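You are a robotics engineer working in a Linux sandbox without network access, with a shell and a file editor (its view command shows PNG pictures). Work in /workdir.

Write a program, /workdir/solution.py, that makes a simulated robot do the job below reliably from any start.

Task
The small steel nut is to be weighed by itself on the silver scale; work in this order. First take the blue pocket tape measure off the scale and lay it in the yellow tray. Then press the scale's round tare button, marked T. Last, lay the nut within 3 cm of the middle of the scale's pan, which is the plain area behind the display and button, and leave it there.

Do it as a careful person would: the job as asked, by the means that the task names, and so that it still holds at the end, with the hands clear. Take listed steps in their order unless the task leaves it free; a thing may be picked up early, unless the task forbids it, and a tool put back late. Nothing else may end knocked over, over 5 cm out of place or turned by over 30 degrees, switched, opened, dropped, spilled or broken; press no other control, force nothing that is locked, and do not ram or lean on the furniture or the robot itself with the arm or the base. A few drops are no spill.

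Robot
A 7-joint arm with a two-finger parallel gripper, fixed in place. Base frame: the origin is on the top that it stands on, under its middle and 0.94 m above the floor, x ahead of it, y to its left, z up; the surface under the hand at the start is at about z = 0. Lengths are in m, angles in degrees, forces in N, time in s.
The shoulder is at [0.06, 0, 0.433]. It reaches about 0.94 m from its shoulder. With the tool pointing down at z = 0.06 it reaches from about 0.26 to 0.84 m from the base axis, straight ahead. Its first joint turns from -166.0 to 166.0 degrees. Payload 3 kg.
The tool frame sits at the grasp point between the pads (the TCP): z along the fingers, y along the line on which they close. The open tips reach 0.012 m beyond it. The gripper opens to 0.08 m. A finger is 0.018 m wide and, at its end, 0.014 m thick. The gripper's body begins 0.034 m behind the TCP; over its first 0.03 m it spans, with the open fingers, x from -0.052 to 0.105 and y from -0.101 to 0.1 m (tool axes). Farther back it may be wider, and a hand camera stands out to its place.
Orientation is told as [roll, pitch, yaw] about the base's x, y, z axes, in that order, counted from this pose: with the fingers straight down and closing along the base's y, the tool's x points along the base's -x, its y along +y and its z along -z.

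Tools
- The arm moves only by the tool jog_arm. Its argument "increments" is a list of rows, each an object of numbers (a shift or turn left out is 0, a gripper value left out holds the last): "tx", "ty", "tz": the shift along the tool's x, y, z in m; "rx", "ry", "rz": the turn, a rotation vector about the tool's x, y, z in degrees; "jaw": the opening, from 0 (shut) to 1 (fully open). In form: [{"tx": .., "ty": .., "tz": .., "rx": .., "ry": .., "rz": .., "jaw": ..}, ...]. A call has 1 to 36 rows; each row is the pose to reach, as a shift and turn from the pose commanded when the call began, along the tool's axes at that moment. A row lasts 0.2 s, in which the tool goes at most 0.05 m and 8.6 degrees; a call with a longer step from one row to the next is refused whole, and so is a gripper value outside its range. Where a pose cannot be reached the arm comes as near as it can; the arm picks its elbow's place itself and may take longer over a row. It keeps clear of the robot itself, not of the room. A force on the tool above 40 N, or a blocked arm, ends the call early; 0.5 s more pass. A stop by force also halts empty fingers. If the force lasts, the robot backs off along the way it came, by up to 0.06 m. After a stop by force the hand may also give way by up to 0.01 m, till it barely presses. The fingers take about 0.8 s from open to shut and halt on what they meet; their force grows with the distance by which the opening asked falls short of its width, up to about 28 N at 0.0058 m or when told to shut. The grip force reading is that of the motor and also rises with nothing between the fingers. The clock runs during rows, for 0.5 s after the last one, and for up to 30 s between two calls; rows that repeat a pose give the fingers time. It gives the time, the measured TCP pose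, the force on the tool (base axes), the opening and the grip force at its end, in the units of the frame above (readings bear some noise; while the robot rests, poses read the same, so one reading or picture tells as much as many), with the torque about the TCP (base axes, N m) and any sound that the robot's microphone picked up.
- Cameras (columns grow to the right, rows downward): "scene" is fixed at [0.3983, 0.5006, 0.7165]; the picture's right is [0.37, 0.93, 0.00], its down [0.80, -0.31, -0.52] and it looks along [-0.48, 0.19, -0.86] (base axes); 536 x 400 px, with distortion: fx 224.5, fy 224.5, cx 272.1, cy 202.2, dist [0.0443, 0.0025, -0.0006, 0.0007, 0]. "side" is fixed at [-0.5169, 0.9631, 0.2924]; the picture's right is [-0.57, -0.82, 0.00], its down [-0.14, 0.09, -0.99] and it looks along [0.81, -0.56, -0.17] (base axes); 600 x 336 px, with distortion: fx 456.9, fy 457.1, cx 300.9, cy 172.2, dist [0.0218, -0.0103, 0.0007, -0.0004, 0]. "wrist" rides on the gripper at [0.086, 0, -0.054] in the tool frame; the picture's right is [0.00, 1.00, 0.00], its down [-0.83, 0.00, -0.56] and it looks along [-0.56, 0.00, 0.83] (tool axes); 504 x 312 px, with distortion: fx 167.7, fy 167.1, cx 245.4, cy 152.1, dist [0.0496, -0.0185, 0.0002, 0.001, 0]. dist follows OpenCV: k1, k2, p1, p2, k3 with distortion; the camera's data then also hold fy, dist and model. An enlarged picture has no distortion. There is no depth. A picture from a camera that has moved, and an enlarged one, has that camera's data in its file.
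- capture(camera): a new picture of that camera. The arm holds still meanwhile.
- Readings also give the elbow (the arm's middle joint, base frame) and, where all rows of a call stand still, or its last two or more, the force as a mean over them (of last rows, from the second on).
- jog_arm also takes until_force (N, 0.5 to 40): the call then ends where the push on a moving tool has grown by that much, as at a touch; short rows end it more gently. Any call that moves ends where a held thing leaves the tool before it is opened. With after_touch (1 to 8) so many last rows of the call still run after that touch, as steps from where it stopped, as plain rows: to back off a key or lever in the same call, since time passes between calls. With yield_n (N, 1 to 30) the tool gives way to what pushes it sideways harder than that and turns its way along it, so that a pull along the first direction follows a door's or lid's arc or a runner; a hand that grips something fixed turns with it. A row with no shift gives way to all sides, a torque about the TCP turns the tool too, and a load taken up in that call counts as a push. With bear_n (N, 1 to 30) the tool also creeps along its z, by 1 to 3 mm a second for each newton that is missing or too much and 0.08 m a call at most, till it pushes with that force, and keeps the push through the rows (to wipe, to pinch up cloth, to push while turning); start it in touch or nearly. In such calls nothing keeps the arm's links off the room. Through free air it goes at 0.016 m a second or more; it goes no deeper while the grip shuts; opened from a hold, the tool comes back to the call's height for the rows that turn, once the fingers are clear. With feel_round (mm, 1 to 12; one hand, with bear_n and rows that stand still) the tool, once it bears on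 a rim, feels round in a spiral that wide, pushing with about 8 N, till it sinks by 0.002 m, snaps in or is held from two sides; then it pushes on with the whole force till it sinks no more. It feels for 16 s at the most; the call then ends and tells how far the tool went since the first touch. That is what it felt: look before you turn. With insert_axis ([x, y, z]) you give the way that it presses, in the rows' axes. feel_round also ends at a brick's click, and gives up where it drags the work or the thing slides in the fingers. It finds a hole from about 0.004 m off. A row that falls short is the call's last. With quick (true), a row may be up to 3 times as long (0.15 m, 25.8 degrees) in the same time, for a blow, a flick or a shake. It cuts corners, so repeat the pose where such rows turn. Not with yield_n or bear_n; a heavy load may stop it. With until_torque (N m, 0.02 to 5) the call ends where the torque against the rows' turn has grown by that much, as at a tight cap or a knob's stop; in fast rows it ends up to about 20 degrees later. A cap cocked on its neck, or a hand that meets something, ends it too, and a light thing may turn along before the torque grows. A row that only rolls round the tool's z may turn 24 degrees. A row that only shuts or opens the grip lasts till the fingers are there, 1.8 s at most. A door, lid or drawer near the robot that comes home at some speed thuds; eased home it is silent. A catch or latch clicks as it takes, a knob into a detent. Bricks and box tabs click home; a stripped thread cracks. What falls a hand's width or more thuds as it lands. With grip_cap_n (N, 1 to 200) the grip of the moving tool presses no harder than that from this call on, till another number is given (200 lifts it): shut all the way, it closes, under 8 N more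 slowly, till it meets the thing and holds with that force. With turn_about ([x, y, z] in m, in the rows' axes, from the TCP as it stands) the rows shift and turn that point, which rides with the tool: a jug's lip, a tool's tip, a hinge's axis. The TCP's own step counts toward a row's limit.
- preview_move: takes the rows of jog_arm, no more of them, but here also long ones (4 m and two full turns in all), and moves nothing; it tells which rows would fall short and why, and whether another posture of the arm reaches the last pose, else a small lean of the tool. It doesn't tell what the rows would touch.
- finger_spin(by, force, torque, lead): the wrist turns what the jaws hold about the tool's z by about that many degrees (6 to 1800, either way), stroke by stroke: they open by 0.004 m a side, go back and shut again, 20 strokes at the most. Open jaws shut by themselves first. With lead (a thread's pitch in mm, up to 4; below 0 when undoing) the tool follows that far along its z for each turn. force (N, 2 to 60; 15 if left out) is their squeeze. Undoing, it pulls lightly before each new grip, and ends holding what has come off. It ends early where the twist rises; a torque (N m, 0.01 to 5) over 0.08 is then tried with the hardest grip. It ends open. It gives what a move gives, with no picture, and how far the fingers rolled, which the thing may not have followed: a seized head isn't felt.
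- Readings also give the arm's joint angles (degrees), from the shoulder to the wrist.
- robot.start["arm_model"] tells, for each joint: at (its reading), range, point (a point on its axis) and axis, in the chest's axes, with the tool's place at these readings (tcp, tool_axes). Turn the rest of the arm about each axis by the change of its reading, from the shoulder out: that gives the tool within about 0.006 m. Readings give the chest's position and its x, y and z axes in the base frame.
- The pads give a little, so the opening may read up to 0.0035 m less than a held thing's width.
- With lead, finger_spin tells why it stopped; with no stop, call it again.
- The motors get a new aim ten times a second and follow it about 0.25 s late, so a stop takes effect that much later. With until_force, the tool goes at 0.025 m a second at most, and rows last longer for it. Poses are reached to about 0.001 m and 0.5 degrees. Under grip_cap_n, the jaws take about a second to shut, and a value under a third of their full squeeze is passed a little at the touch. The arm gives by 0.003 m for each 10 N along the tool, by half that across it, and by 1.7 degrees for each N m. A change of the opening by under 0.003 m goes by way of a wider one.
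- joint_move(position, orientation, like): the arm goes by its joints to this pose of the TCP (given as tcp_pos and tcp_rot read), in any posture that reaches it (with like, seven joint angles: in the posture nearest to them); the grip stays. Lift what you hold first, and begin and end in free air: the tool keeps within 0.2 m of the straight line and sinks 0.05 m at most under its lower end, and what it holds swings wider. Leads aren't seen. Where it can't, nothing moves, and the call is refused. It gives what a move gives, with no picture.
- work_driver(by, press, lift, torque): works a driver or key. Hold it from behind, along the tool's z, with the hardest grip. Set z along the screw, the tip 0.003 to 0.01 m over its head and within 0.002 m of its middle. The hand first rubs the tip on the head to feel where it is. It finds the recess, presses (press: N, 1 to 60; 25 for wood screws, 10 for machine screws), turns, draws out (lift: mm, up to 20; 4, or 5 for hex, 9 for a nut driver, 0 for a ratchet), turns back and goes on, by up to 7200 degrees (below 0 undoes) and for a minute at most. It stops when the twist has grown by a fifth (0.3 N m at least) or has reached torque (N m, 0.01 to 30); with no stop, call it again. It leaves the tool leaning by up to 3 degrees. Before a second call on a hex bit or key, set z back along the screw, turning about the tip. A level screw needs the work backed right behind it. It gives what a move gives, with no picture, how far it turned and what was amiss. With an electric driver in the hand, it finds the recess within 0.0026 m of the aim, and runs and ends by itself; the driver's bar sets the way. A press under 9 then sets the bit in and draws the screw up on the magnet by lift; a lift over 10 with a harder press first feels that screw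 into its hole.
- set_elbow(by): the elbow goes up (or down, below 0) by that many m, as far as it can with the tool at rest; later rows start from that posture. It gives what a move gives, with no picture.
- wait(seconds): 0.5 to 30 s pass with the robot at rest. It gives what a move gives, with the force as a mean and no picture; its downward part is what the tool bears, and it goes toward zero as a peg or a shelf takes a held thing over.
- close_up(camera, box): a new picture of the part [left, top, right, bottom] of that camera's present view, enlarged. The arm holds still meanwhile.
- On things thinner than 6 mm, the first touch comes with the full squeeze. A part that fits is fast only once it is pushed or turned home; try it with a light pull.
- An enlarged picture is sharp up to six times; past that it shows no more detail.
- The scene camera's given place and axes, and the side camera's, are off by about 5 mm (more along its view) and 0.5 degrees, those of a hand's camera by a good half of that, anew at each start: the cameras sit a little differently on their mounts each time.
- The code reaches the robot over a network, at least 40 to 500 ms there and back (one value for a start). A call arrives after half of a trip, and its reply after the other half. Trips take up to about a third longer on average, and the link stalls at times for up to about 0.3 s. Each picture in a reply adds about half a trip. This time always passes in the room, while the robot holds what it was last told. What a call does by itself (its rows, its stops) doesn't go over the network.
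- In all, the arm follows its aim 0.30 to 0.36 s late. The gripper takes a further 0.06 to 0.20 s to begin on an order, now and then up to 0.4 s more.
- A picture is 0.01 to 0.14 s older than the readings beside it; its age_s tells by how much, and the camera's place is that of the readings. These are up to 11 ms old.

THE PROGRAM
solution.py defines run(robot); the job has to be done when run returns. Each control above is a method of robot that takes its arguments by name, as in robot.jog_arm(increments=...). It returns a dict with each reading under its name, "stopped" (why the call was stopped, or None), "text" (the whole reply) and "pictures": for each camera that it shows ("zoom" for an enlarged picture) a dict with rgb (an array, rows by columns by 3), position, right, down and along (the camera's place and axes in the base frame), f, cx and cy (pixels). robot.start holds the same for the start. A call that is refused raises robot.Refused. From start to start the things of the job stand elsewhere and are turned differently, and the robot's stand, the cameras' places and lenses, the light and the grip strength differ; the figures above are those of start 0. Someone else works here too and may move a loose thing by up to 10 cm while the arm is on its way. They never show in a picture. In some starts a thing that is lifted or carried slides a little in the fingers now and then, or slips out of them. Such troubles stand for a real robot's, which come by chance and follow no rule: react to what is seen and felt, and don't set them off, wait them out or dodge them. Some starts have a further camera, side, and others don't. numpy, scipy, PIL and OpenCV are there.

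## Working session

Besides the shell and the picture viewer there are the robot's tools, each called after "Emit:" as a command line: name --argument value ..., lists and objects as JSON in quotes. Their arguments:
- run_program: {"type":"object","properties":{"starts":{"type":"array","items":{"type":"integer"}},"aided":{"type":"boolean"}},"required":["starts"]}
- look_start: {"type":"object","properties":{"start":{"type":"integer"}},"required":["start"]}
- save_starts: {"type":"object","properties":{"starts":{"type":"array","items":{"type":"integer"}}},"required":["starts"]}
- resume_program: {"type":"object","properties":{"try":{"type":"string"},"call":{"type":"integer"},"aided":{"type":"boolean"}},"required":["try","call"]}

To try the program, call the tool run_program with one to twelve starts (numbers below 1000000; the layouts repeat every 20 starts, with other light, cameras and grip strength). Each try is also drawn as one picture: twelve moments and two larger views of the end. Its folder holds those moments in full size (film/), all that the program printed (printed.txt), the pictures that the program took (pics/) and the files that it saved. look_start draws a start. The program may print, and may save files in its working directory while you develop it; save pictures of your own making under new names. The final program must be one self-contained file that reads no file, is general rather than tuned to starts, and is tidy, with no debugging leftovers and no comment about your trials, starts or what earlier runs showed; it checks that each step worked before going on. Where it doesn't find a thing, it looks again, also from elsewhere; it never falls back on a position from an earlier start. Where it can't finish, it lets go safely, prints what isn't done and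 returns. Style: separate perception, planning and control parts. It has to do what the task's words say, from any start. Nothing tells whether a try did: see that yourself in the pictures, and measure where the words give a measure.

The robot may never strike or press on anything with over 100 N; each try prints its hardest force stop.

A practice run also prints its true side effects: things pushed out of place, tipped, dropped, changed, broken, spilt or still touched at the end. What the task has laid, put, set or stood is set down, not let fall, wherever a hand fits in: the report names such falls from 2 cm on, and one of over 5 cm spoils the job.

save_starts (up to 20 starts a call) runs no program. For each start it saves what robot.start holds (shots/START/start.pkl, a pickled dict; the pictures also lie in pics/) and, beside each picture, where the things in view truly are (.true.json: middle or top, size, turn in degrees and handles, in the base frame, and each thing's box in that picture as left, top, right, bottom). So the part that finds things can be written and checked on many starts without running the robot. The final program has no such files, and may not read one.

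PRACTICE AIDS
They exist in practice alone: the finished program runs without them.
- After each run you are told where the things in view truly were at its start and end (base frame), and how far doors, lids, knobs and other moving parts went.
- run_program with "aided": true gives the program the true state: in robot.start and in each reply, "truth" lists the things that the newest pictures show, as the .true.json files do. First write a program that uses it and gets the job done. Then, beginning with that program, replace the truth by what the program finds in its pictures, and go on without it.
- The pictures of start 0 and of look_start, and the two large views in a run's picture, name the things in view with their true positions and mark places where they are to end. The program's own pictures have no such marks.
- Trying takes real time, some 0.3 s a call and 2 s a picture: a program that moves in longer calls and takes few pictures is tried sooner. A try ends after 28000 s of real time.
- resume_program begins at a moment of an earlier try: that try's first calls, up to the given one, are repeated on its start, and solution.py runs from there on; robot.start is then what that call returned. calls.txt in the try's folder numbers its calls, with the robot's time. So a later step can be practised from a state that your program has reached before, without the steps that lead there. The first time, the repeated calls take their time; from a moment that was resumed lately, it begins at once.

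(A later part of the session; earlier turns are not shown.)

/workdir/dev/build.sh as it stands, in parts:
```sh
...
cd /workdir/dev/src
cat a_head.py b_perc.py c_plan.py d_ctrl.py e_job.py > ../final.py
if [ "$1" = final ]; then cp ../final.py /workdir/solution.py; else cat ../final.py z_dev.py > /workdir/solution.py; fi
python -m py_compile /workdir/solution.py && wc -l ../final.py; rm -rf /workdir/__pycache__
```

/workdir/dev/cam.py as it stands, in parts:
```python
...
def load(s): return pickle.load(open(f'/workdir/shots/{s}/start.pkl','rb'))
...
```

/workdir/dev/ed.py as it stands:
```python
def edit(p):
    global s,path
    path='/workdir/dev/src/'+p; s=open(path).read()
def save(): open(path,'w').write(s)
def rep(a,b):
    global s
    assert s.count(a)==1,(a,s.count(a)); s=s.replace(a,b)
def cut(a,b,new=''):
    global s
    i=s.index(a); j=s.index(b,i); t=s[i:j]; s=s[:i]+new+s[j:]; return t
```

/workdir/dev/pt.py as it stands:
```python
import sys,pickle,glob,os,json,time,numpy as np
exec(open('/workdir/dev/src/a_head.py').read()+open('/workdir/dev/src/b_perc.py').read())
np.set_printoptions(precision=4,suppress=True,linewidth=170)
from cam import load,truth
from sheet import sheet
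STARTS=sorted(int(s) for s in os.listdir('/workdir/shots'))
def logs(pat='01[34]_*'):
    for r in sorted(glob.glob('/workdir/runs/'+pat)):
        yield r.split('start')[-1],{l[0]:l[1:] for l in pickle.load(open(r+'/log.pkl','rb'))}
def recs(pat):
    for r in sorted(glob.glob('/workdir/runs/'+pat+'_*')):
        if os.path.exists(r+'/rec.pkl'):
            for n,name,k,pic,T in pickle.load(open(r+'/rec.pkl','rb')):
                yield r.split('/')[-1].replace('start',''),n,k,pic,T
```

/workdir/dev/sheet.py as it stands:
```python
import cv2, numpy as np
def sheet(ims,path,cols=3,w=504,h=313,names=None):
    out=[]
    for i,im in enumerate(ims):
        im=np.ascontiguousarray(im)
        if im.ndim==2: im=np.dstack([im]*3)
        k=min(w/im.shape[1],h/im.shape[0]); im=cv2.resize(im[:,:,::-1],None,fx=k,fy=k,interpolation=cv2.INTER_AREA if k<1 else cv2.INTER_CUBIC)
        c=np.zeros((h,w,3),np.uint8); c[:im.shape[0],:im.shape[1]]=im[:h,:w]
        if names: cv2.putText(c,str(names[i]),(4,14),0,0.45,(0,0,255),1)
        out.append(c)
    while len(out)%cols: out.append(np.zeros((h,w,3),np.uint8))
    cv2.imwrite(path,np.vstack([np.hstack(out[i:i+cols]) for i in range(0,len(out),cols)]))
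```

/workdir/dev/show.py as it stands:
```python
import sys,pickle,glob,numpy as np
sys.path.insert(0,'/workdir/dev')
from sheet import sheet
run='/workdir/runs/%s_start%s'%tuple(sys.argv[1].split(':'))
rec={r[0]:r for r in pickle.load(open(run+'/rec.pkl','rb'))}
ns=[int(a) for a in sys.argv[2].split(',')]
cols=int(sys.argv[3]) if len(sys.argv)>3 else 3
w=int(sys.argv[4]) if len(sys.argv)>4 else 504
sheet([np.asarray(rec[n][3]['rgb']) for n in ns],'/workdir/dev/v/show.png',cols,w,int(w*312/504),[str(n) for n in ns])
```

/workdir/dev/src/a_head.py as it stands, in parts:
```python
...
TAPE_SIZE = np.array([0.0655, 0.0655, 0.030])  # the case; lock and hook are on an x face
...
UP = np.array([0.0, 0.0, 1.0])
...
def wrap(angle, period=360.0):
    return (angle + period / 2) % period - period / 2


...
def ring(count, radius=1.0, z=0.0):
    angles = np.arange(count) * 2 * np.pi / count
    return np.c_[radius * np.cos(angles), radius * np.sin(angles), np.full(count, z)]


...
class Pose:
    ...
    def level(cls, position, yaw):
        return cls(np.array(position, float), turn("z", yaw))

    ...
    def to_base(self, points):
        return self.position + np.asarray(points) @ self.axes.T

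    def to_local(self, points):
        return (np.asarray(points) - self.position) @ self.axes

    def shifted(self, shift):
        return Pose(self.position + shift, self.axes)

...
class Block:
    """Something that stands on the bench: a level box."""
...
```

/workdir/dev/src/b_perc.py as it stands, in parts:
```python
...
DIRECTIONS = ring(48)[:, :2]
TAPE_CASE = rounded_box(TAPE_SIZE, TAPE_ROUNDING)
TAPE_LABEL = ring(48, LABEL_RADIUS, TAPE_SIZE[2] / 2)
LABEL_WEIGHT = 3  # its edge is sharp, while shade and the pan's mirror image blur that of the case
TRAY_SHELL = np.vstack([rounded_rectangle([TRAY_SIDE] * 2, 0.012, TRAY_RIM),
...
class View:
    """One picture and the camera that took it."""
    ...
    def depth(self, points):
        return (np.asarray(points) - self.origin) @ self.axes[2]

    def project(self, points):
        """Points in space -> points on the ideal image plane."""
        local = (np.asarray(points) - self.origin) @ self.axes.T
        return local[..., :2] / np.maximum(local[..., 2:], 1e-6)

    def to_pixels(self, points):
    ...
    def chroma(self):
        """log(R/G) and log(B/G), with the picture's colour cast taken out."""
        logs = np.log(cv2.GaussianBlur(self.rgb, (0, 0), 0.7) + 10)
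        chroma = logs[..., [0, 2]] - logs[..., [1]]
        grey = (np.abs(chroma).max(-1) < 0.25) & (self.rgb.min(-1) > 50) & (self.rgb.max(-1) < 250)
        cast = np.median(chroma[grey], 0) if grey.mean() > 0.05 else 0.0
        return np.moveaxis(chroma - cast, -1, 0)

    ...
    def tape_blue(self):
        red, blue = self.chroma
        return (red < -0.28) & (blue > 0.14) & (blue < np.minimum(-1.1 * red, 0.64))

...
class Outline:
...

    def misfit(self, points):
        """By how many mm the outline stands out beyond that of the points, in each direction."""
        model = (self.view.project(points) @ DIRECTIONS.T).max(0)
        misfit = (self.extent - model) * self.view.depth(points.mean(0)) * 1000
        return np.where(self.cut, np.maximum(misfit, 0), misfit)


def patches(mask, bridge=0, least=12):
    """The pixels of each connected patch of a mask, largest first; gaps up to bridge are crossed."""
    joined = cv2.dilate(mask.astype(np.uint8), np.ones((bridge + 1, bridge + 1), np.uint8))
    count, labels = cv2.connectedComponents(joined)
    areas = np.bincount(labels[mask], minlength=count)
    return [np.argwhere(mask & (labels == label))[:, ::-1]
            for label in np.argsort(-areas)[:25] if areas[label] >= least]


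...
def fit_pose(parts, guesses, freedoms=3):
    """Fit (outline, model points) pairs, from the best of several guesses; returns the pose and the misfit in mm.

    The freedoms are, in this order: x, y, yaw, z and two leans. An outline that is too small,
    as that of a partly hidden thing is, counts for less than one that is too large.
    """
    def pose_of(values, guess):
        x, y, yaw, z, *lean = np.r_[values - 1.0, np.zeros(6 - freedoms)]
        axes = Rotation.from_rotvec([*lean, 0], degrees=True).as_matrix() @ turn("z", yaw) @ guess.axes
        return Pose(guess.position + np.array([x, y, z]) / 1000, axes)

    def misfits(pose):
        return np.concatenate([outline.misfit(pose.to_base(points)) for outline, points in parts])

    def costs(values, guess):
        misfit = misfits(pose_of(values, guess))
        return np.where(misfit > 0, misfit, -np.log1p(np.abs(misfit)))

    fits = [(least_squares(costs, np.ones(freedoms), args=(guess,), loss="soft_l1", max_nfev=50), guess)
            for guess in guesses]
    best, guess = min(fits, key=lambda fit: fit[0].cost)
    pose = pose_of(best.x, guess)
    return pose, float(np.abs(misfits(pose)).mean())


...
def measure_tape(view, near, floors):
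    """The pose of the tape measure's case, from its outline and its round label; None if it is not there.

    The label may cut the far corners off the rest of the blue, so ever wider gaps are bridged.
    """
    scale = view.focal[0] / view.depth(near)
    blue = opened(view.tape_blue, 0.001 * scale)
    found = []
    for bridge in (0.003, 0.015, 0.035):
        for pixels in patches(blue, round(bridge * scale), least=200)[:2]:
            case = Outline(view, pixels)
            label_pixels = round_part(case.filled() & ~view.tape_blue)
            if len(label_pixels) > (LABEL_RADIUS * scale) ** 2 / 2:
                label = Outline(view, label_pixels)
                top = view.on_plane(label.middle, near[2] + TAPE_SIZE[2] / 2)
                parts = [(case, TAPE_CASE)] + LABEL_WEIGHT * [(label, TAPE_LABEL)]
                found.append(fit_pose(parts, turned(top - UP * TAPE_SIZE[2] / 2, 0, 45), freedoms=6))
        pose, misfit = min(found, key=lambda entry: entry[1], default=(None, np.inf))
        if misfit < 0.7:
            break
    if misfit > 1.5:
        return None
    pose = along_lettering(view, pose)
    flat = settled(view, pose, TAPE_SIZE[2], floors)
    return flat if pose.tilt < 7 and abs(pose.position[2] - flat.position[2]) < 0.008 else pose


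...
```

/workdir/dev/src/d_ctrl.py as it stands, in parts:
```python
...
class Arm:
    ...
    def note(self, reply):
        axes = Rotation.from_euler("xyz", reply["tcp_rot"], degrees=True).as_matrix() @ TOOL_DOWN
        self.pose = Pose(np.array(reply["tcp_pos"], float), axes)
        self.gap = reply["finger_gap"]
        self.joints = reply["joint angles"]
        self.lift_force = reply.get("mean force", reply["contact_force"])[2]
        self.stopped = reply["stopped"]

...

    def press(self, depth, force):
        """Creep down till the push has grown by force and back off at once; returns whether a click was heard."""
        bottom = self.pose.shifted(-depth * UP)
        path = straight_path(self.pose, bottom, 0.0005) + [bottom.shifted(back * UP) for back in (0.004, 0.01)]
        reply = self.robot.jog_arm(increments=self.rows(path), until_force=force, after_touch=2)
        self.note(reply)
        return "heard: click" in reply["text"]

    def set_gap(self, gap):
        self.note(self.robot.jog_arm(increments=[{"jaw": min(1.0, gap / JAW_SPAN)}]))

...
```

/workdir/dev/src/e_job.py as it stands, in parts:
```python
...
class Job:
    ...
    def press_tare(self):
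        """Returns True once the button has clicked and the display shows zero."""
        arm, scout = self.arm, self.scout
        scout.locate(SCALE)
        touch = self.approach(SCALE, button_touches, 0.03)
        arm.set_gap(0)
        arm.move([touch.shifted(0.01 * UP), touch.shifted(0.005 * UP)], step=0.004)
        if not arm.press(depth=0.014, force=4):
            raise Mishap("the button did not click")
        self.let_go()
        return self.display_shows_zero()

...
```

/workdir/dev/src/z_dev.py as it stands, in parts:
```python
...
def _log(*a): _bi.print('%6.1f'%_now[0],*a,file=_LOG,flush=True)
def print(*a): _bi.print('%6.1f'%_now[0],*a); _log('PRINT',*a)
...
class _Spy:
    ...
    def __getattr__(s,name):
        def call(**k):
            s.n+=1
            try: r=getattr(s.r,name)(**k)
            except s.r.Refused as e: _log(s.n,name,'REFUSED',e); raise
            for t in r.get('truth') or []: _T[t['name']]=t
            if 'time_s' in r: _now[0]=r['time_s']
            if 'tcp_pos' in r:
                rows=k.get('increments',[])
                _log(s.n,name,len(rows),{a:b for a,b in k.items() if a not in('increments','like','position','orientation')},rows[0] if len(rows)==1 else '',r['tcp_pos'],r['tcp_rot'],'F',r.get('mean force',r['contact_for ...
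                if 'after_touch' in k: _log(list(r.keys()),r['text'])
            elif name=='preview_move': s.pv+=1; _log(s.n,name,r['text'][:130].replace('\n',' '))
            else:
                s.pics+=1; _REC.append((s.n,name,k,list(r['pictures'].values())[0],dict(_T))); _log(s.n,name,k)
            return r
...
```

```bash
cd /workdir/runs; grep -A14 "after_touch" 018_start3/log.txt | cut -c1-420 | head -16; grep -v "measure_scale\|measure_tray" 018_start159/log.txt | cut -c1-130 | head -24; cd ..; python dev/show.py 018:159 1,2,7,8 2 640
```

```text
 104.1 58 jog_arm 30 {'until_force': 4, 'after_touch': 2}  [0.2967, 0.6434, 0.0401] [0.1, 0.3, 68.1] F [-0.5, 0.4, -0.2] gap 0.0   ['heard: click']
 104.1 ['stopped', 'text', 'time_s', 'tcp_pos', 'tcp_rot', 'contact_force', 'torque', 'finger_gap', 'gripper_force', 'joint angles', 'elbow', "joints allow a turn about the tool's z of", 'a touch in row 20; it went on from row 29', 'chest position', 'chest axes', 'heard', 'truth', 'pictures'] time_s: 104.1
tcp_pos: [0.2967, 0.6434, 0.0401]
tcp_rot: [0.1, 0.3, 68.1]
contact_force: [-0.5, 0.4, -0.2]
torque: [0.0, -0.01, -0.02]
finger_gap: 0.0
gripper_force: 21.7
joint angles: [72.2, 60.1, -2.7, 85.8, 4.3, 34.5, -0.8]
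elbow: [0.1616, 0.2994, 0.516]
joints allow a turn about the tool's z of: [140.0, -240.0]
a touch in row 20; it went on from row 29
chest position: [-0.0001, -0.0, 0.4329]
chest axes: [[1.0, 0.0, 0.0], [0.0, 1.0, 0.0], [0.0, 0.0, 1.0]]
heard: click
   0.0 1 capture {'camera': 'scene'}
   0.0 2 close_up {'camera': 'scene', 'box': [257, 153, 347, 220]}
   0.0       measure_tape None
   4.0 3 jog_arm 8 {}  [0.4521, -0.1701, 0.3608] [0.0, 0.0, 0.0] F [-0.52, -0.12, 0.11] gap 0.0801   
   6.2 4 joint_move 0 {}  [0.3899, -0.1441, 0.3595] [0.2, 0.0, -23.7] F [0.0, 0.4, 0.5] gap 0.0801   
   7.4 5 jog_arm 1 {} {'jaw': 1.0} [0.39, -0.1442, 0.3596] [0.2, 0.1, -23.6] F [0.26, -0.01, 0.21] gap 0.0801   
   7.4 6 capture {'camera': 'wrist'}
   7.4 7 close_up {'camera': 'wrist', 'box': [372, 123, 456, 175]}
   7.4       measure_tape None
  10.1 8 jog_arm 3 {}  [0.391, -0.1443, 0.3608] [-0.4, 0.0, -23.6] F [-0.2, -0.2, -0.07] gap 0.0801   
  10.1 9 capture {'camera': 'wrist'}
  10.1 10 close_up {'camera': 'wrist', 'box': [374, 123, 458, 175]}
  10.1       measure_tape None
  10.1 11 capture {'camera': 'scene'}
  10.1 12 close_up {'camera': 'scene', 'box': [257, 153, 347, 220]}
  10.1       measure_tape None
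  16.7 13 jog_arm 15 {}  [0.4182, 0.0095, 0.3585] [-0.2, 0.0, 61.4] F [-0.19, 0.5, 0.08] gap 0.0801   
  16.7 14 capture {'camera': 'wrist'}
  16.7 15 close_up {'camera': 'wrist', 'box': [147, 159, 231, 211]}
  16.7       measure_tape None
  16.7 16 close_up {'camera': 'wrist', 'box': [203, 190, 287, 242]}
  16.7       measure_tape None
  16.7 17 capture {'camera': 'scene'}
  16.7 18 close_up {'camera': 'scene', 'box': [257, 153, 347, 220]}Traceback (most recent call last):
  File "/workdir/dev/show.py", line 9, in <module>
    sheet([np.asarray(rec[n][3]['rgb']) for n in ns],'/workdir/dev/v/show.png',cols,w,int(w*312/504),[str(n) for n in ns])
                      ~~~^^^
KeyError: 8
```

```bash
cd /workdir/dev; python - <<'E'
from pt import *
ims=[]
for s,n,k,pic,T in list(recs('018'))+list(recs('017')):
    if (s,n) in (('018_159',2),('018_159',7),('018_159',15),('017_11',2)):
        v=View(pic); ims+= [pic['rgb'],v.tape_blue.astype(np.uint8)*255]
        c=np.array(T['pocket tape measure']['centre'])
        px=v.to_pixels(c+ring(8,0.03,0.015)).astype(int).clip(0,300+0*v.size)
        print(s,n,v.rgb[int(v.to_pixels(c)[1]),int(v.to_pixels(c)[0])], np.median(v.chroma[:,v.tape_blue],1))
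sheet(ims,'v/a.png',4,380,240)
E
```

```text
018_159 2 [ 29.  73. 124.] [-0.5797  0.419 ]
018_159 7 [ 58.  88. 129.] [-0.5634  0.4271]
018_159 15 [132. 139. 149.] [-0.5715  0.434 ]
017_11 2 [ 51. 133. 204.] [-0.6677  0.4413]
```

View /workdir/dev/v/a.png

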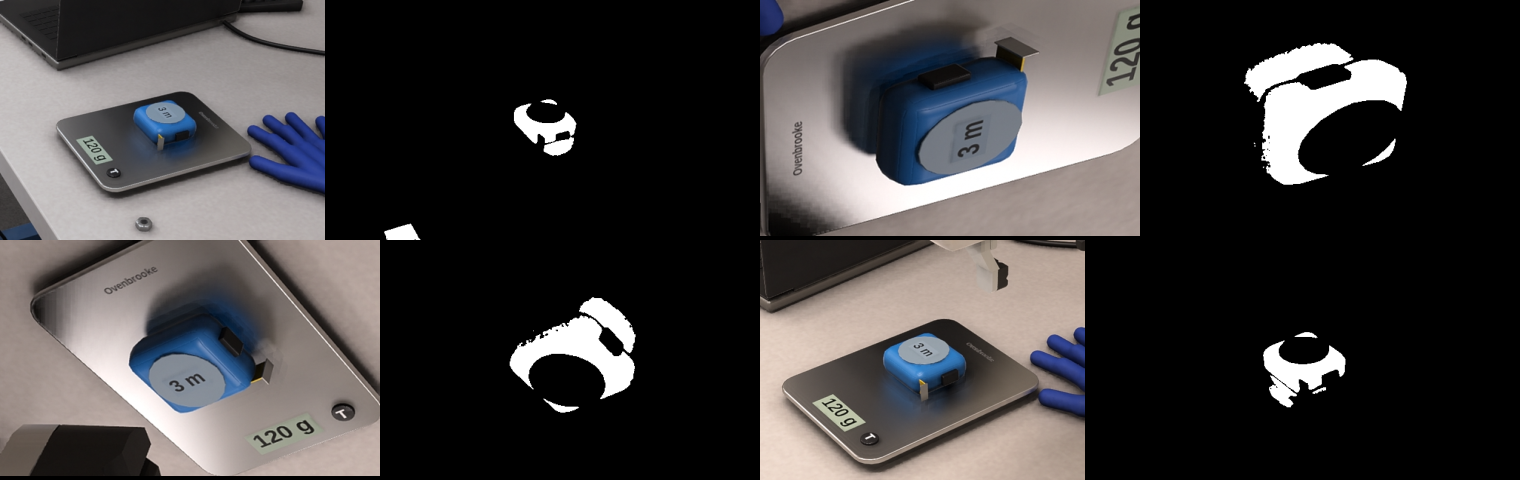

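```bash
cd /workdir/dev; python - <<'E'
exec(open('ed.py').read())
edit('b_perc.py')
cut('    def misfit(self, points):','def patches','''    def misfit(self, least, most=None):
        """By how many mm the outline stands out beyond that of a model's points, in each direction.

        Given a second, larger model, anything between the two fits.
        """
        low, high = ((self.view.project(points) @ DIRECTIONS.T).max(0)
                     for points in (least, least if most is None else most))
        misfit = (self.extent - np.clip(self.extent, low, high)) * self.view.depth(least.mean(0)) * 1000
        return np.where(self.cut, np.maximum(misfit, 0), misfit)


''')
rep('''"""Fit (outline, model points) pairs, from''','''"""Fit outlines to their models, from''')
rep('''[outline.misfit(pose.to_base(points)) for outline, points in parts]''','''[outline.misfit(*map(pose.to_base, models)) for outline, *models in parts]''')
rep('''parts = [(case, TAPE_CASE)] + LABEL_WEIGHT''','''parts = [(case, TAPE_CASE, TAPE_AND_MIRROR_IMAGE)] + LABEL_WEIGHT''')
rep('TAPE_LABEL = ring','TAPE_AND_MIRROR_IMAGE = np.vstack([TAPE_CASE, TAPE_CASE - UP * TAPE_SIZE[2]])  # as on the shiny pan\nTAPE_LABEL = ring')
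rep("  # its edge is sharp, while shade and the pan's mirror image blur that of the case","  # its edge is sharp, while shade blurs that of the case")
save()
edit('d_ctrl.py')
cut('    def press','    def set_gap','''    def press(self, force):
        """Bear down with a force for two seconds; returns whether a click was heard."""
        reply = self.robot.jog_arm(increments=[{"tz": 0.0}] * 10, bear_n=force)
        self.note(reply)
        return "click" in str(reply.get("heard"))

''')
save()
edit('e_job.py')
rep('''touch.shifted(0.005 * UP)], step=0.004)
        if not arm.press(depth=0.014, force=4):''','''touch.shifted(0.002 * UP)], step=0.004)
        if not arm.press(force=4):''')
save()
edit('z_dev.py')
rep("if 'after_touch' in k: _log(list(r.keys()),r['text'])","if 'bear_n' in k: _log(r['text'].replace('\\n',' | '))")
save()
E
./build.sh; cat > t13.py <<'E'
from pt import *
import collections
from multiprocessing import Pool
def job(a):
    s,n,k,pic,T=a
    if 'box' in k and 'pocket tape measure' in T:
        v=View(pic); t=T['pocket tape measure']; c=np.array(t['centre'])
        if np.abs(v.to_pixels(c)-v.size/2).max()<40 and v.tape_blue.mean()>0.004:
            t0=time.time()
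            p=measure_tape(v,c,[Block(Pose.level(c,0),np.array([.1,.1]),c[2]-0.016)])
            key=k['camera']+('far' if v.depth(c)>0.3 else 'low' if v.depth(c)<0.13 else '')
            return s,n,key,p,c,t['yaw'],time.time()-t0
E=collections.defaultdict(list)
with Pool(4) as P: R=[r for r in P.map(job,[a for pat in sys.argv[1:] for a in recs(pat)],8) if r]
for s,n,key,p,c,yaw,dt in R:
    if p is None or (p.tilt>0.01 and 'far' not in key) or abs(wrap(p.yaw-yaw,180))>6: print(s,n,key,p and (p.position-c,round(p.tilt,1),round(wrap(p.yaw-yaw,180),1)))
    if p: E[key].append([*(np.abs(p.position-c)*1000),abs(wrap(p.yaw-yaw,180)),dt])
for k,e in E.items(): print(k,len(e),np.percentile(e,[50,90,100],axis=0).round(1).tolist())
E
nproc; python t13.py 015 016 017 018
```

```text
1211 ../final.py
2
018_1 56 wrist (array([ 0.0062,  0.0042, -0.0034]), np.float64(15.7), np.float64(1.1))
018_1 60 wrist (array([ 0.0063,  0.0034, -0.0033]), np.float64(15.4), np.float64(-0.5))
018_1 62 wristlow (array([ 0.007 ,  0.0039, -0.0041]), np.float64(17.0), np.float64(-0.3))
scenefar 46 [[5.9, 5.0, 1.0, 1.0, 0.2], [30.5, 15.9, 12.3, 2.3, 0.4], [30.6, 15.9, 22.6, 2.7, 0.5]]
wristfar 46 [[7.0, 5.8, 3.0, 0.4, 0.2], [12.3, 12.8, 14.7, 1.3, 0.5], [14.8, 14.3, 16.7, 4.1, 0.8]]
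wrist 167 [[4.4, 2.4, 1.0, 0.6, 0.2], [8.3, 4.8, 1.0, 2.8, 0.3], [9.7, 7.3, 3.4, 4.4, 0.4]]
wristlow 22 [[4.1, 3.3, 1.0, 1.0, 0.2], [9.9, 5.9, 1.0, 1.8, 0.4], [10.4, 6.3, 4.1, 2.0, 0.5]]
```

```bash
cd /workdir/runs; for s in 1 5 14; do echo == $s; grep -B4 -A22 "slipped" 018_start$s/log.txt | grep -v "measure_scale\|measure_tray\|capture\|close_up\|preview" | cut -c1-215 | grep -v "jaw': 1.0"; done | head -90
```

```text
== 1
  57.7 45 jog_arm 36 {}  [0.369, 0.5274, 0.0698] [-0.1, 0.2, 69.8] F [0.7, 0.3, 0.4] gap 0.0001 stopped in row 15: the held thing left the tool; the commanded pose is now the measured one  
  57.7 PRINT Trying again to lay the tape measure in the tray: it slipped out of the fingers.
  59.5 46 jog_arm 5 {}  [0.3692, 0.5268, 0.1257] [-0.1, 0.1, 69.6] F [-0.22, -0.23, 0.44] gap 0.0001   
  64.7 49 jog_arm 8 {}  [0.4433, 0.6482, 0.1219] [-0.1, 0.0, 59.4] F [0.09, 0.53, -0.06] gap 0.0801   
  64.7       measure_tape None
  69.3 52 jog_arm 16 {}  [0.3156, 0.4303, 0.3588] [-0.1, 0.0, 59.4] F [-0.18, -0.66, -0.36] gap 0.0801   
  69.3       measure_tape [0.3785 0.5521 0.0206] yaw 46.0 tilt 18.1 err [-6.8 -0.5 -3.4] 1.0 truetilt 17
  73.4 55 jog_arm 13 {}  [0.3787, 0.5517, 0.1228] [0.3, 0.2, 59.9] F [0.44, 0.29, -0.43] gap 0.0801   
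  73.4       measure_tape [0.3784 0.5526 0.0207] yaw 45.6 tilt 16.0 err [-7.  -0.9 -3.3] 0.6 truetilt 17
--
 161.9 116 jog_arm 3 {}  [0.269, 0.6235, 0.0133] [0.2, 0.0, 46.5] F [0.28, -0.05, 0.24] gap 0.0332   
 163.3 117 jog_arm 1 {} {'jaw': 0.0} [0.269, 0.6235, 0.0134] [0.2, 0.0, 46.5] F [-0.14, 0.18, -0.06] gap 0.0154   
 166.3 119 jog_arm 20 {}  [0.3373, 0.633, 0.0417] [-0.1, 0.3, 51.8] F [0.8, -0.6, -0.2] gap 0.0001 stopped in row 11: the held thing left the tool; the commanded pose is now the measured one  
 166.3 PRINT Trying again to lay the nut on the middle of the pan: it slipped out of the fingers.
 168.5 120 jog_arm 7 {}  [0.3367, 0.6333, 0.1259] [-0.1, 0.3, 51.9] F [-0.25, 0.02, 0.25] gap 0.0001   
 173.5 123 jog_arm 7 {}  [0.2682, 0.6242, 0.091] [0.0, 0.1, 71.2] F [0.48, 0.27, -0.2] gap 0.0797   
 173.5       measure_nut [0.2832 0.6259 0.004 ] yaw 49.3 tilt 0.0 err [-0.9 -1.9  0. ] 1.3 truetilt 0
 175.1 125 jog_arm 3 {}  [0.2829, 0.6261, 0.0892] [0.0, 0.1, 70.7] F [0.51, 0.01, -0.07] gap 0.0797   
 175.1       measure_nut [0.2836 0.6259 0.004 ] yaw 49.3 tilt 0.0 err [-1.1 -1.6  0. ] 1.3 truetilt 0
 177.8 128 jog_arm 7 {}  [0.2838, 0.6265, 0.0898] [0.0, -0.1, 49.3] F [0.48, 0.6, -0.07] gap 0.0797   
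 177.8       measure_nut [0.2836 0.6261 0.004 ] yaw 48.9 tilt 0.0 err [-1.3 -1.7  0. ] 0.9 truetilt 0
 180.2 130 jog_arm 7 {}  [0.2836, 0.6257, 0.0366] [0.0, -0.2, 49.3] F [0.22, 0.2, -0.28] gap 0.0797   
 180.2       measure_nut None
 182.1 132 jog_arm 4 {}  [0.2835, 0.6266, 0.0909] [0.0, -0.2, 49.3] F [-0.35, -0.22, 0.39] gap 0.0797   
 182.1       measure_nut [0.2836 0.6259 0.004 ] yaw 48.5 tilt 0.0 err [-1.1 -1.6  0. ] 0.5 truetilt 0
 184.7 134 jog_arm 7 {}  [0.2836, 0.6256, 0.037] [0.2, 0.5, 49.3] F [-0.25, 0.16, -0.3] gap 0.0797   
 186.1 135 jog_arm 1 {} {'jaw': 0.42500000000000004} [0.2836, 0.6256, 0.037] [0.2, 0.5, 49.3] F [-0.05, -0.03, -0.01] gap 0.0342   
 190.0 136 jog_arm 19 {'until_force': 3}  [0.2832, 0.6257, 0.0125] [0.0, -0.1, 49.2] F [-0.2, 0.3, 0.1] gap 0.0342 stopped in row 16: the force on the tool changed by as much as was asked; the commanded pose now lie
== 5
  34.3       measure_tape [0.3737 0.6768 0.033 ] yaw 46.1 tilt 0.0 err [-3.9 -0.  -1. ] 1.1 truetilt 0
  39.2 36 jog_arm 20 {'until_force': 5}  [0.3724, 0.6753, 0.0365] [0.1, -0.2, 44.2] F [-0.3, -0.17, 0.17] gap 0.08   
  41.0 37 jog_arm 1 {} {'jaw': 0.0} [0.3724, 0.6753, 0.0366] [0.1, -0.2, 44.2] F [0.08, 0.11, 0.07] gap 0.0649   
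  43.2 38 jog_arm 5 {}  [0.3714, 0.6756, 0.064] [0.1, -0.1, 44.2] F [-0.08, -0.27, -0.22] gap 0.0 stopped in row 5: the held thing left the tool; the commanded pose is now the measured one  
  43.2 PRINT Trying again to lay the tape measure in the tray: it slipped out of the fingers.
  45.1 39 jog_arm 6 {}  [0.3715, 0.6751, 0.1248] [0.1, -0.1, 44.2] F [0.35, -0.07, 0.14] gap 0.0   
  49.8 42 jog_arm 7 {}  [0.3727, 0.6755, 0.1221] [0.0, -0.1, 65.3] F [-0.02, 0.21, 0.06] gap 0.08   
  49.8       measure_tape [0.3712 0.6758 0.033 ] yaw 45.2 tilt 0.0 err [-2.1 -0.4 -1. ] 1.2 truetilt 0
  52.3 46 jog_arm 7 {}  [0.3704, 0.6761, 0.1224] [0.0, -0.2, 45.0] F [0.16, 0.17, -0.23] gap 0.08   
  52.3       measure_tape [0.3714 0.6759 0.033 ] yaw 44.2 tilt 0.0 err [-2.3 -0.4 -1. ] 0.2 truetilt 0
  54.5 48 jog_arm 7 {}  [0.3709, 0.6761, 0.0727] [-0.2, 0.5, 45.0] F [-0.02, 0.04, -0.42] gap 0.08   
  54.5       measure_tape [0.3726 0.6771 0.033 ] yaw 44.2 tilt 0.0 err [-4.1 -0.4 -1. ] 0.2 truetilt 0
  59.6 50 jog_arm 21 {'until_force': 5}  [0.372, 0.6757, 0.035] [0.0, -0.2, 45.5] F [-0.06, -0.08, -0.28] gap 0.08   
  61.4 51 jog_arm 1 {} {'jaw': 0.0} [0.3719, 0.6758, 0.0351] [0.0, -0.1, 45.5] F [-0.04, -0.09, 0.06] gap 0.065   
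  63.1 52 jog_arm 5 {}  [0.3718, 0.6759, 0.0618] [0.0, -0.1, 45.5] F [-0.07, -0.26, -1.16] gap 0.065   
== 14
  42.0       measure_held_tape [0.6687 0.1885 0.0611] yaw -0.9 tilt 0.0 err [-1.7  2.5  1.1] -0.9 truetilt 0
  47.4 38 jog_arm 36 {}  [0.4789, 0.2244, 0.0612] [0.1, 0.1, 0.5] F [-1.1, 0.5, 0.8] gap 0.0 stopped in row 20: the held thing left the tool; the commanded pose is now the measured one  
  47.4 PRINT Trying again to lay the tape measure in the tray: it slipped out of the fingers.
  49.3 39 jog_arm 6 {}  [0.479, 0.2234, 0.1247] [0.1, 0.0, 0.4] F [-0.14, -0.13, 0.27] gap 0.0   
  54.6 42 jog_arm 9 {}  [0.6714, 0.1903, 0.1228] [0.1, -0.1, 17.1] F [0.46, 0.08, -0.13] gap 0.0803   
  54.6       measure_tape None
  59.0 45 jog_arm 15 {}  [0.4808, 0.1317, 0.3599] [-0.2, 0.2, 17.3] F [-0.64, -0.43, 0.1] gap 0.0803   
  59.0       measure_tape [0.532  0.2152 0.015 ] yaw 0.1 tilt 0.0 err [-4.   1.8 -1. ] 0.1 truetilt 0
  62.8 48 jog_arm 12 {}  [0.5309, 0.2149, 0.1223] [0.3, -0.3, 24.6] F [0.42, 0.21, -0.52] gap 0.0803   
  62.8       measure_tape [0.5324 0.2145 0.015 ] yaw -0.4 tilt 0.0 err [-4.4  2.5 -1. ] -0.4 truetilt 0
--
  77.8       measure_held_tape [0.5298 0.2137 0.0606] yaw -1.3 tilt 0.0 err [-1.8  2.3  0.6] -1.3 truetilt 0
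  82.6 62 jog_arm 34 {}  [0.3626, 0.245, 0.0629] [0.3, 0.4, -0.4] F [0.6, 0.5, -0.6] gap 0.0001 stopped in row 18: the held thing left the tool; the commanded pose is now the measured one  
  82.6 PRINT Trying again to lay the tape measure in the tray: it slipped out of the fingers.
  84.5 63 jog_arm 6 {}  [0.3628, 0.2442, 0.1249] [0.3, 0.4, -0.4] F [-0.04, -0.16, 0.34] gap 0.0001   
  89.8 66 jog_arm 9 {}  [0.5321, 0.2148, 0.1233] [0.0, -0.1, 24.3] F [-0.05, -0.14, -0.18] gap 0.0799   
  89.8       measure_tape None
  89.8       measure_tape [0.409  0.2334 0.015 ] yaw -1.2 tilt 0.0 err [-2.   2.6 -1. ] -1.2 truetilt 0
  93.0 70 jog_arm 8 {}  [0.4101, 0.2328, 0.1207] [0.0, 0.0, 33.8] F [0.01, 0.13, -0.37] gap 0.0799   
  93.0       measure_tape [0.4115 0.2336 0.015 ] yaw -0.6 tilt 0.0 err [-4.5  2.4 -1. ] -0.6 truetilt 0
  96.2 74 jog_arm 9 {}  [0.4111, 0.2342, 0.1223] [0.1, 0.0, -0.4] F [0.18, 0.13, -0.09] gap 0.0799   
  96.2       measure_tape [0.4115 0.2339 0.015 ] yaw -0.4 tilt 0.0 err [-4.5  2.1 -1. ] -0.4 truetilt 0
  98.8 76 jog_arm 8 {}  [0.4114, 0.2334, 0.0541] [0.1, 0.0, -0.4] F [0.4, 0.26, -0.47] gap 0.0799   
```

```bash
cd /workdir/dev; cat > t14.py <<'E'
from pt import *
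import re
for r in sorted(sum((glob.glob('/workdir/runs/%s_*'%p) for p in sys.argv[1:]),[])):
    rec={x[0]:x for x in pickle.load(open(r+'/rec.pkl','rb'))}
    out=[];last=None
    for l in open(r+'/log.txt'):
        m=re.match(r'\s*[\d.]+ (\d+) (\w+) .*?\[([-\d., e]+)\] \[([-\d., e]+)\] F .* gap ([\d.]+)',l)
        if m and m[2]=='jog_arm':
            last=(np.array(eval(m[3])),eval(m[4]),float(m[5]))
            if "'jaw': 0.0" in l: out.append('|grip z%.1f'%(last[0][2]*1000))
            if 'until_force' in l and (0.06<last[2]<0.07 or 0.01<last[2]<0.02): out.append('down z%.1f'%(last[0][2]*1000))
        m=re.match(r'\s*[\d.]+ (\d+) capture \{.camera.: .wrist',l)
        if m and last and (0.06<last[2]<0.07 or 0.01<last[2]<0.02):
            t=rec[int(m[1])][4]['pocket tape measure' if last[2]>0.05 else 'nut']
            d=Pose.level(last[0],last[1][2]).to_local(t['centre'])*1000
            out.append('%s(%.0f %.0f %.0f t%s)'%('T' if last[2]>0.05 else 'N',*d,t.get('tilt')))
    print(r.split('/')[-1],' '.join(out)[:330])
E
python t14.py 017 018
```

```text
017_start0 |grip z35.5 T(-4 1 -2 t0) T(-4 1 -2 t0) T(-4 1 -2 t0) down z21.7 |grip z62.7 |grip z13.2 N(3 0 -9 t0) down z31.3
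017_start1 |grip z36.2 T(-5 1 -3 t0) T(-5 1 -3 t0) T(-5 1 -3 t0) T(-6 1 -3 t0) T(-6 1 -3 t0) T(-6 1 -3 t0) T(-6 0 -3 t0) down z36.8 |grip z35.9 T(-4 1 -3 t0) T(-4 1 -3 t0) T(-4 1 -3 t0) down z22.4 T(-4 1 -2 t0) down z23.2 T(-4 0 -2 t0) down z23.4 T(-5 1 -3 t0) down z22.4 T(-4 1 -2 t0) down z23.6 down z22.4 |grip z63.8 |grip z13.5 N(-2 0 -1
017_start11 |grip z36.8 T(-3 1 -4 t0) T(-3 1 -4 t0) T(-3 1 -4 t0) down z23.0 |grip z64.4 |grip z13.3 N(3 0 -9 t0) down z31.3
017_start15 |grip z35.7 T(-5 1 -2 t0) T(-5 0 -3 t0) T(-4 1 -2 t0) down z21.6 |grip z63.7 |grip z13.4 N(2 0 -10 t0) down z32.7
017_start153 |grip z37.4 T(-2 1 -4 t0) T(-2 1 -4 t0) T(-2 0 -4 t0) down z23.4 |grip z61.7 |grip z13.6 N(-1 0 -9 t0) down z31.6
017_start2 |grip z36.4 T(-6 1 -3 t0) T(-6 0 -3 t0) T(-5 1 -3 t0) down z22.3 |grip z63.9 |grip z13.4 N(-1 -0 -9 t0) down z31.4
017_start5 |grip z35.3 T(-1 1 -2 t0) T(-1 1 -2 t0) T(-2 1 -2 t0) T(-1 1 -2 t0) down z21.5
017_start8 |grip z36.7 T(-2 1 -3 t0) T(-2 1 -3 t0) T(-3 1 -3 t0) down z22.7 |grip z63.2 |grip z13.5 N(2 -0 -9 t0) down z31.3
018_start1 |grip z36.1 T(-5 1 -3 t0) |grip z24.5 T(-8 1 -0 t17) T(-9 0 -0 t17) T(-8 1 0 t17) down z28.6 |grip z63.7 |grip z13.4 |grip z13.3 N(-0 -0 -10 t0) down z31.4
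018_start124 |grip z35.4 T(-3 1 -2 t0) T(-2 0 -2 t0) T(-3 1 -2 t0) down z21.6 |grip z62.7 |grip z13.0 N(1 -0 -11 t1) down z32.5
018_start14 |grip z35.8 T(-4 0 -3 t0) |grip z18.1 T(-4 0 -3 t0) |grip z18.2 T(-5 1 -2 t0) T(-4 1 -3 t0) T(-4 1 -2 t0) down z22.2 |grip z63.8 |grip z13.3 N(3 0 -13 t0) down z35.2
018_start147 |grip z36.2 T(-1 1 -3 t0) T(-2 1 -3 t0) T(-2 1 -3 t0) down z22.0 |grip z63.8 |grip z13.4 N(2 -0 -10 t0) down z31.4
018_start159 
018_start18 |grip z36.7 T(5 1 -4 t0) T(5 1 -4 t0) T(4 1 -3 t0) down z22.7 |grip z64.3 |grip z13.5 N(-2 0 -10 t0) down z31.3
018_start201 |grip z36.6 T(-2 1 -3 t0) T(-2 1 -3 t0) T(-2 1 -3 t0) down z22.8 |grip z63.6 |grip z13.5 N(1 0 -9 t0) down z31.3
018_start226 |grip z34.8 T(-4 1 -1 t0) T(-4 1 -2 t0) T(-4 0 -1 t0) down z20.7 |grip z62.4 |grip z13.6 N(2 0 -10 t0) down z31.7
018_start3 |grip z36.4 T(-5 1 -3 t0) T(-5 1 -3 t0) T(-5 0 -4 t0) down z22.5 |grip z64.5 |grip z14.5 N(1 0 -10 t1) down z32.4
018_start5 |grip z36.6 |grip z35.1 T(-3 1 -2 t0) T(-3 1 -1 t0) T(-3 1 -1 t0) down z21.1 |grip z61.4 |grip z13.4 N(1 0 -9 t0) down z31.4
```

```bash
cd /workdir; ls; ls dev dev/src; wc -l dev/src/*; cat dev/build.sh; cat dev/ed.py
```

```text
dev
pics
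runs
shots
solution.py
start0
dev:
build.sh
cam.py
col.py
collect1.py
ed.py
explore1.py
explore2.py
final.py
kin.py
pt.py
sheet.py
show.py
src
t1.py
t10.py
t11.py
t12.py
t13.py
t14.py
t2.py
t3.py
t4.py
t5.py
t6.py
t7.py
t8.py
t9.py
unw2.py
unwind.py
v

dev/src:
a_head.py
b_perc.py
c_plan.py
d_ctrl.py
e_job.py
z_dev.py
  135 dev/src/a_head.py
  365 dev/src/b_perc.py
  219 dev/src/c_plan.py
  147 dev/src/d_ctrl.py
  345 dev/src/e_job.py
   46 dev/src/z_dev.py
 1257 total
#!/bin/bash
cd /workdir/dev/src
cat a_head.py b_perc.py c_plan.py d_ctrl.py e_job.py > ../final.py
if [ "$1" = final ]; then cp ../final.py /workdir/solution.py; else cat ../final.py z_dev.py > /workdir/solution.py; fi
python -m py_compile /workdir/solution.py && wc -l ../final.py; rm -rf /workdir/__pycache__
def edit(p):
    global s,path
    path='/workdir/dev/src/'+p; s=open(path).read()
def save(): open(path,'w').write(s)
def rep(a,b):
    global s
    assert s.count(a)==1,(a,s.count(a)); s=s.replace(a,b)
def cut(a,b,new=''):
    global s
    i=s.index(a); j=s.index(b,i); t=s[i:j]; s=s[:i]+new+s[j:]; return t
```

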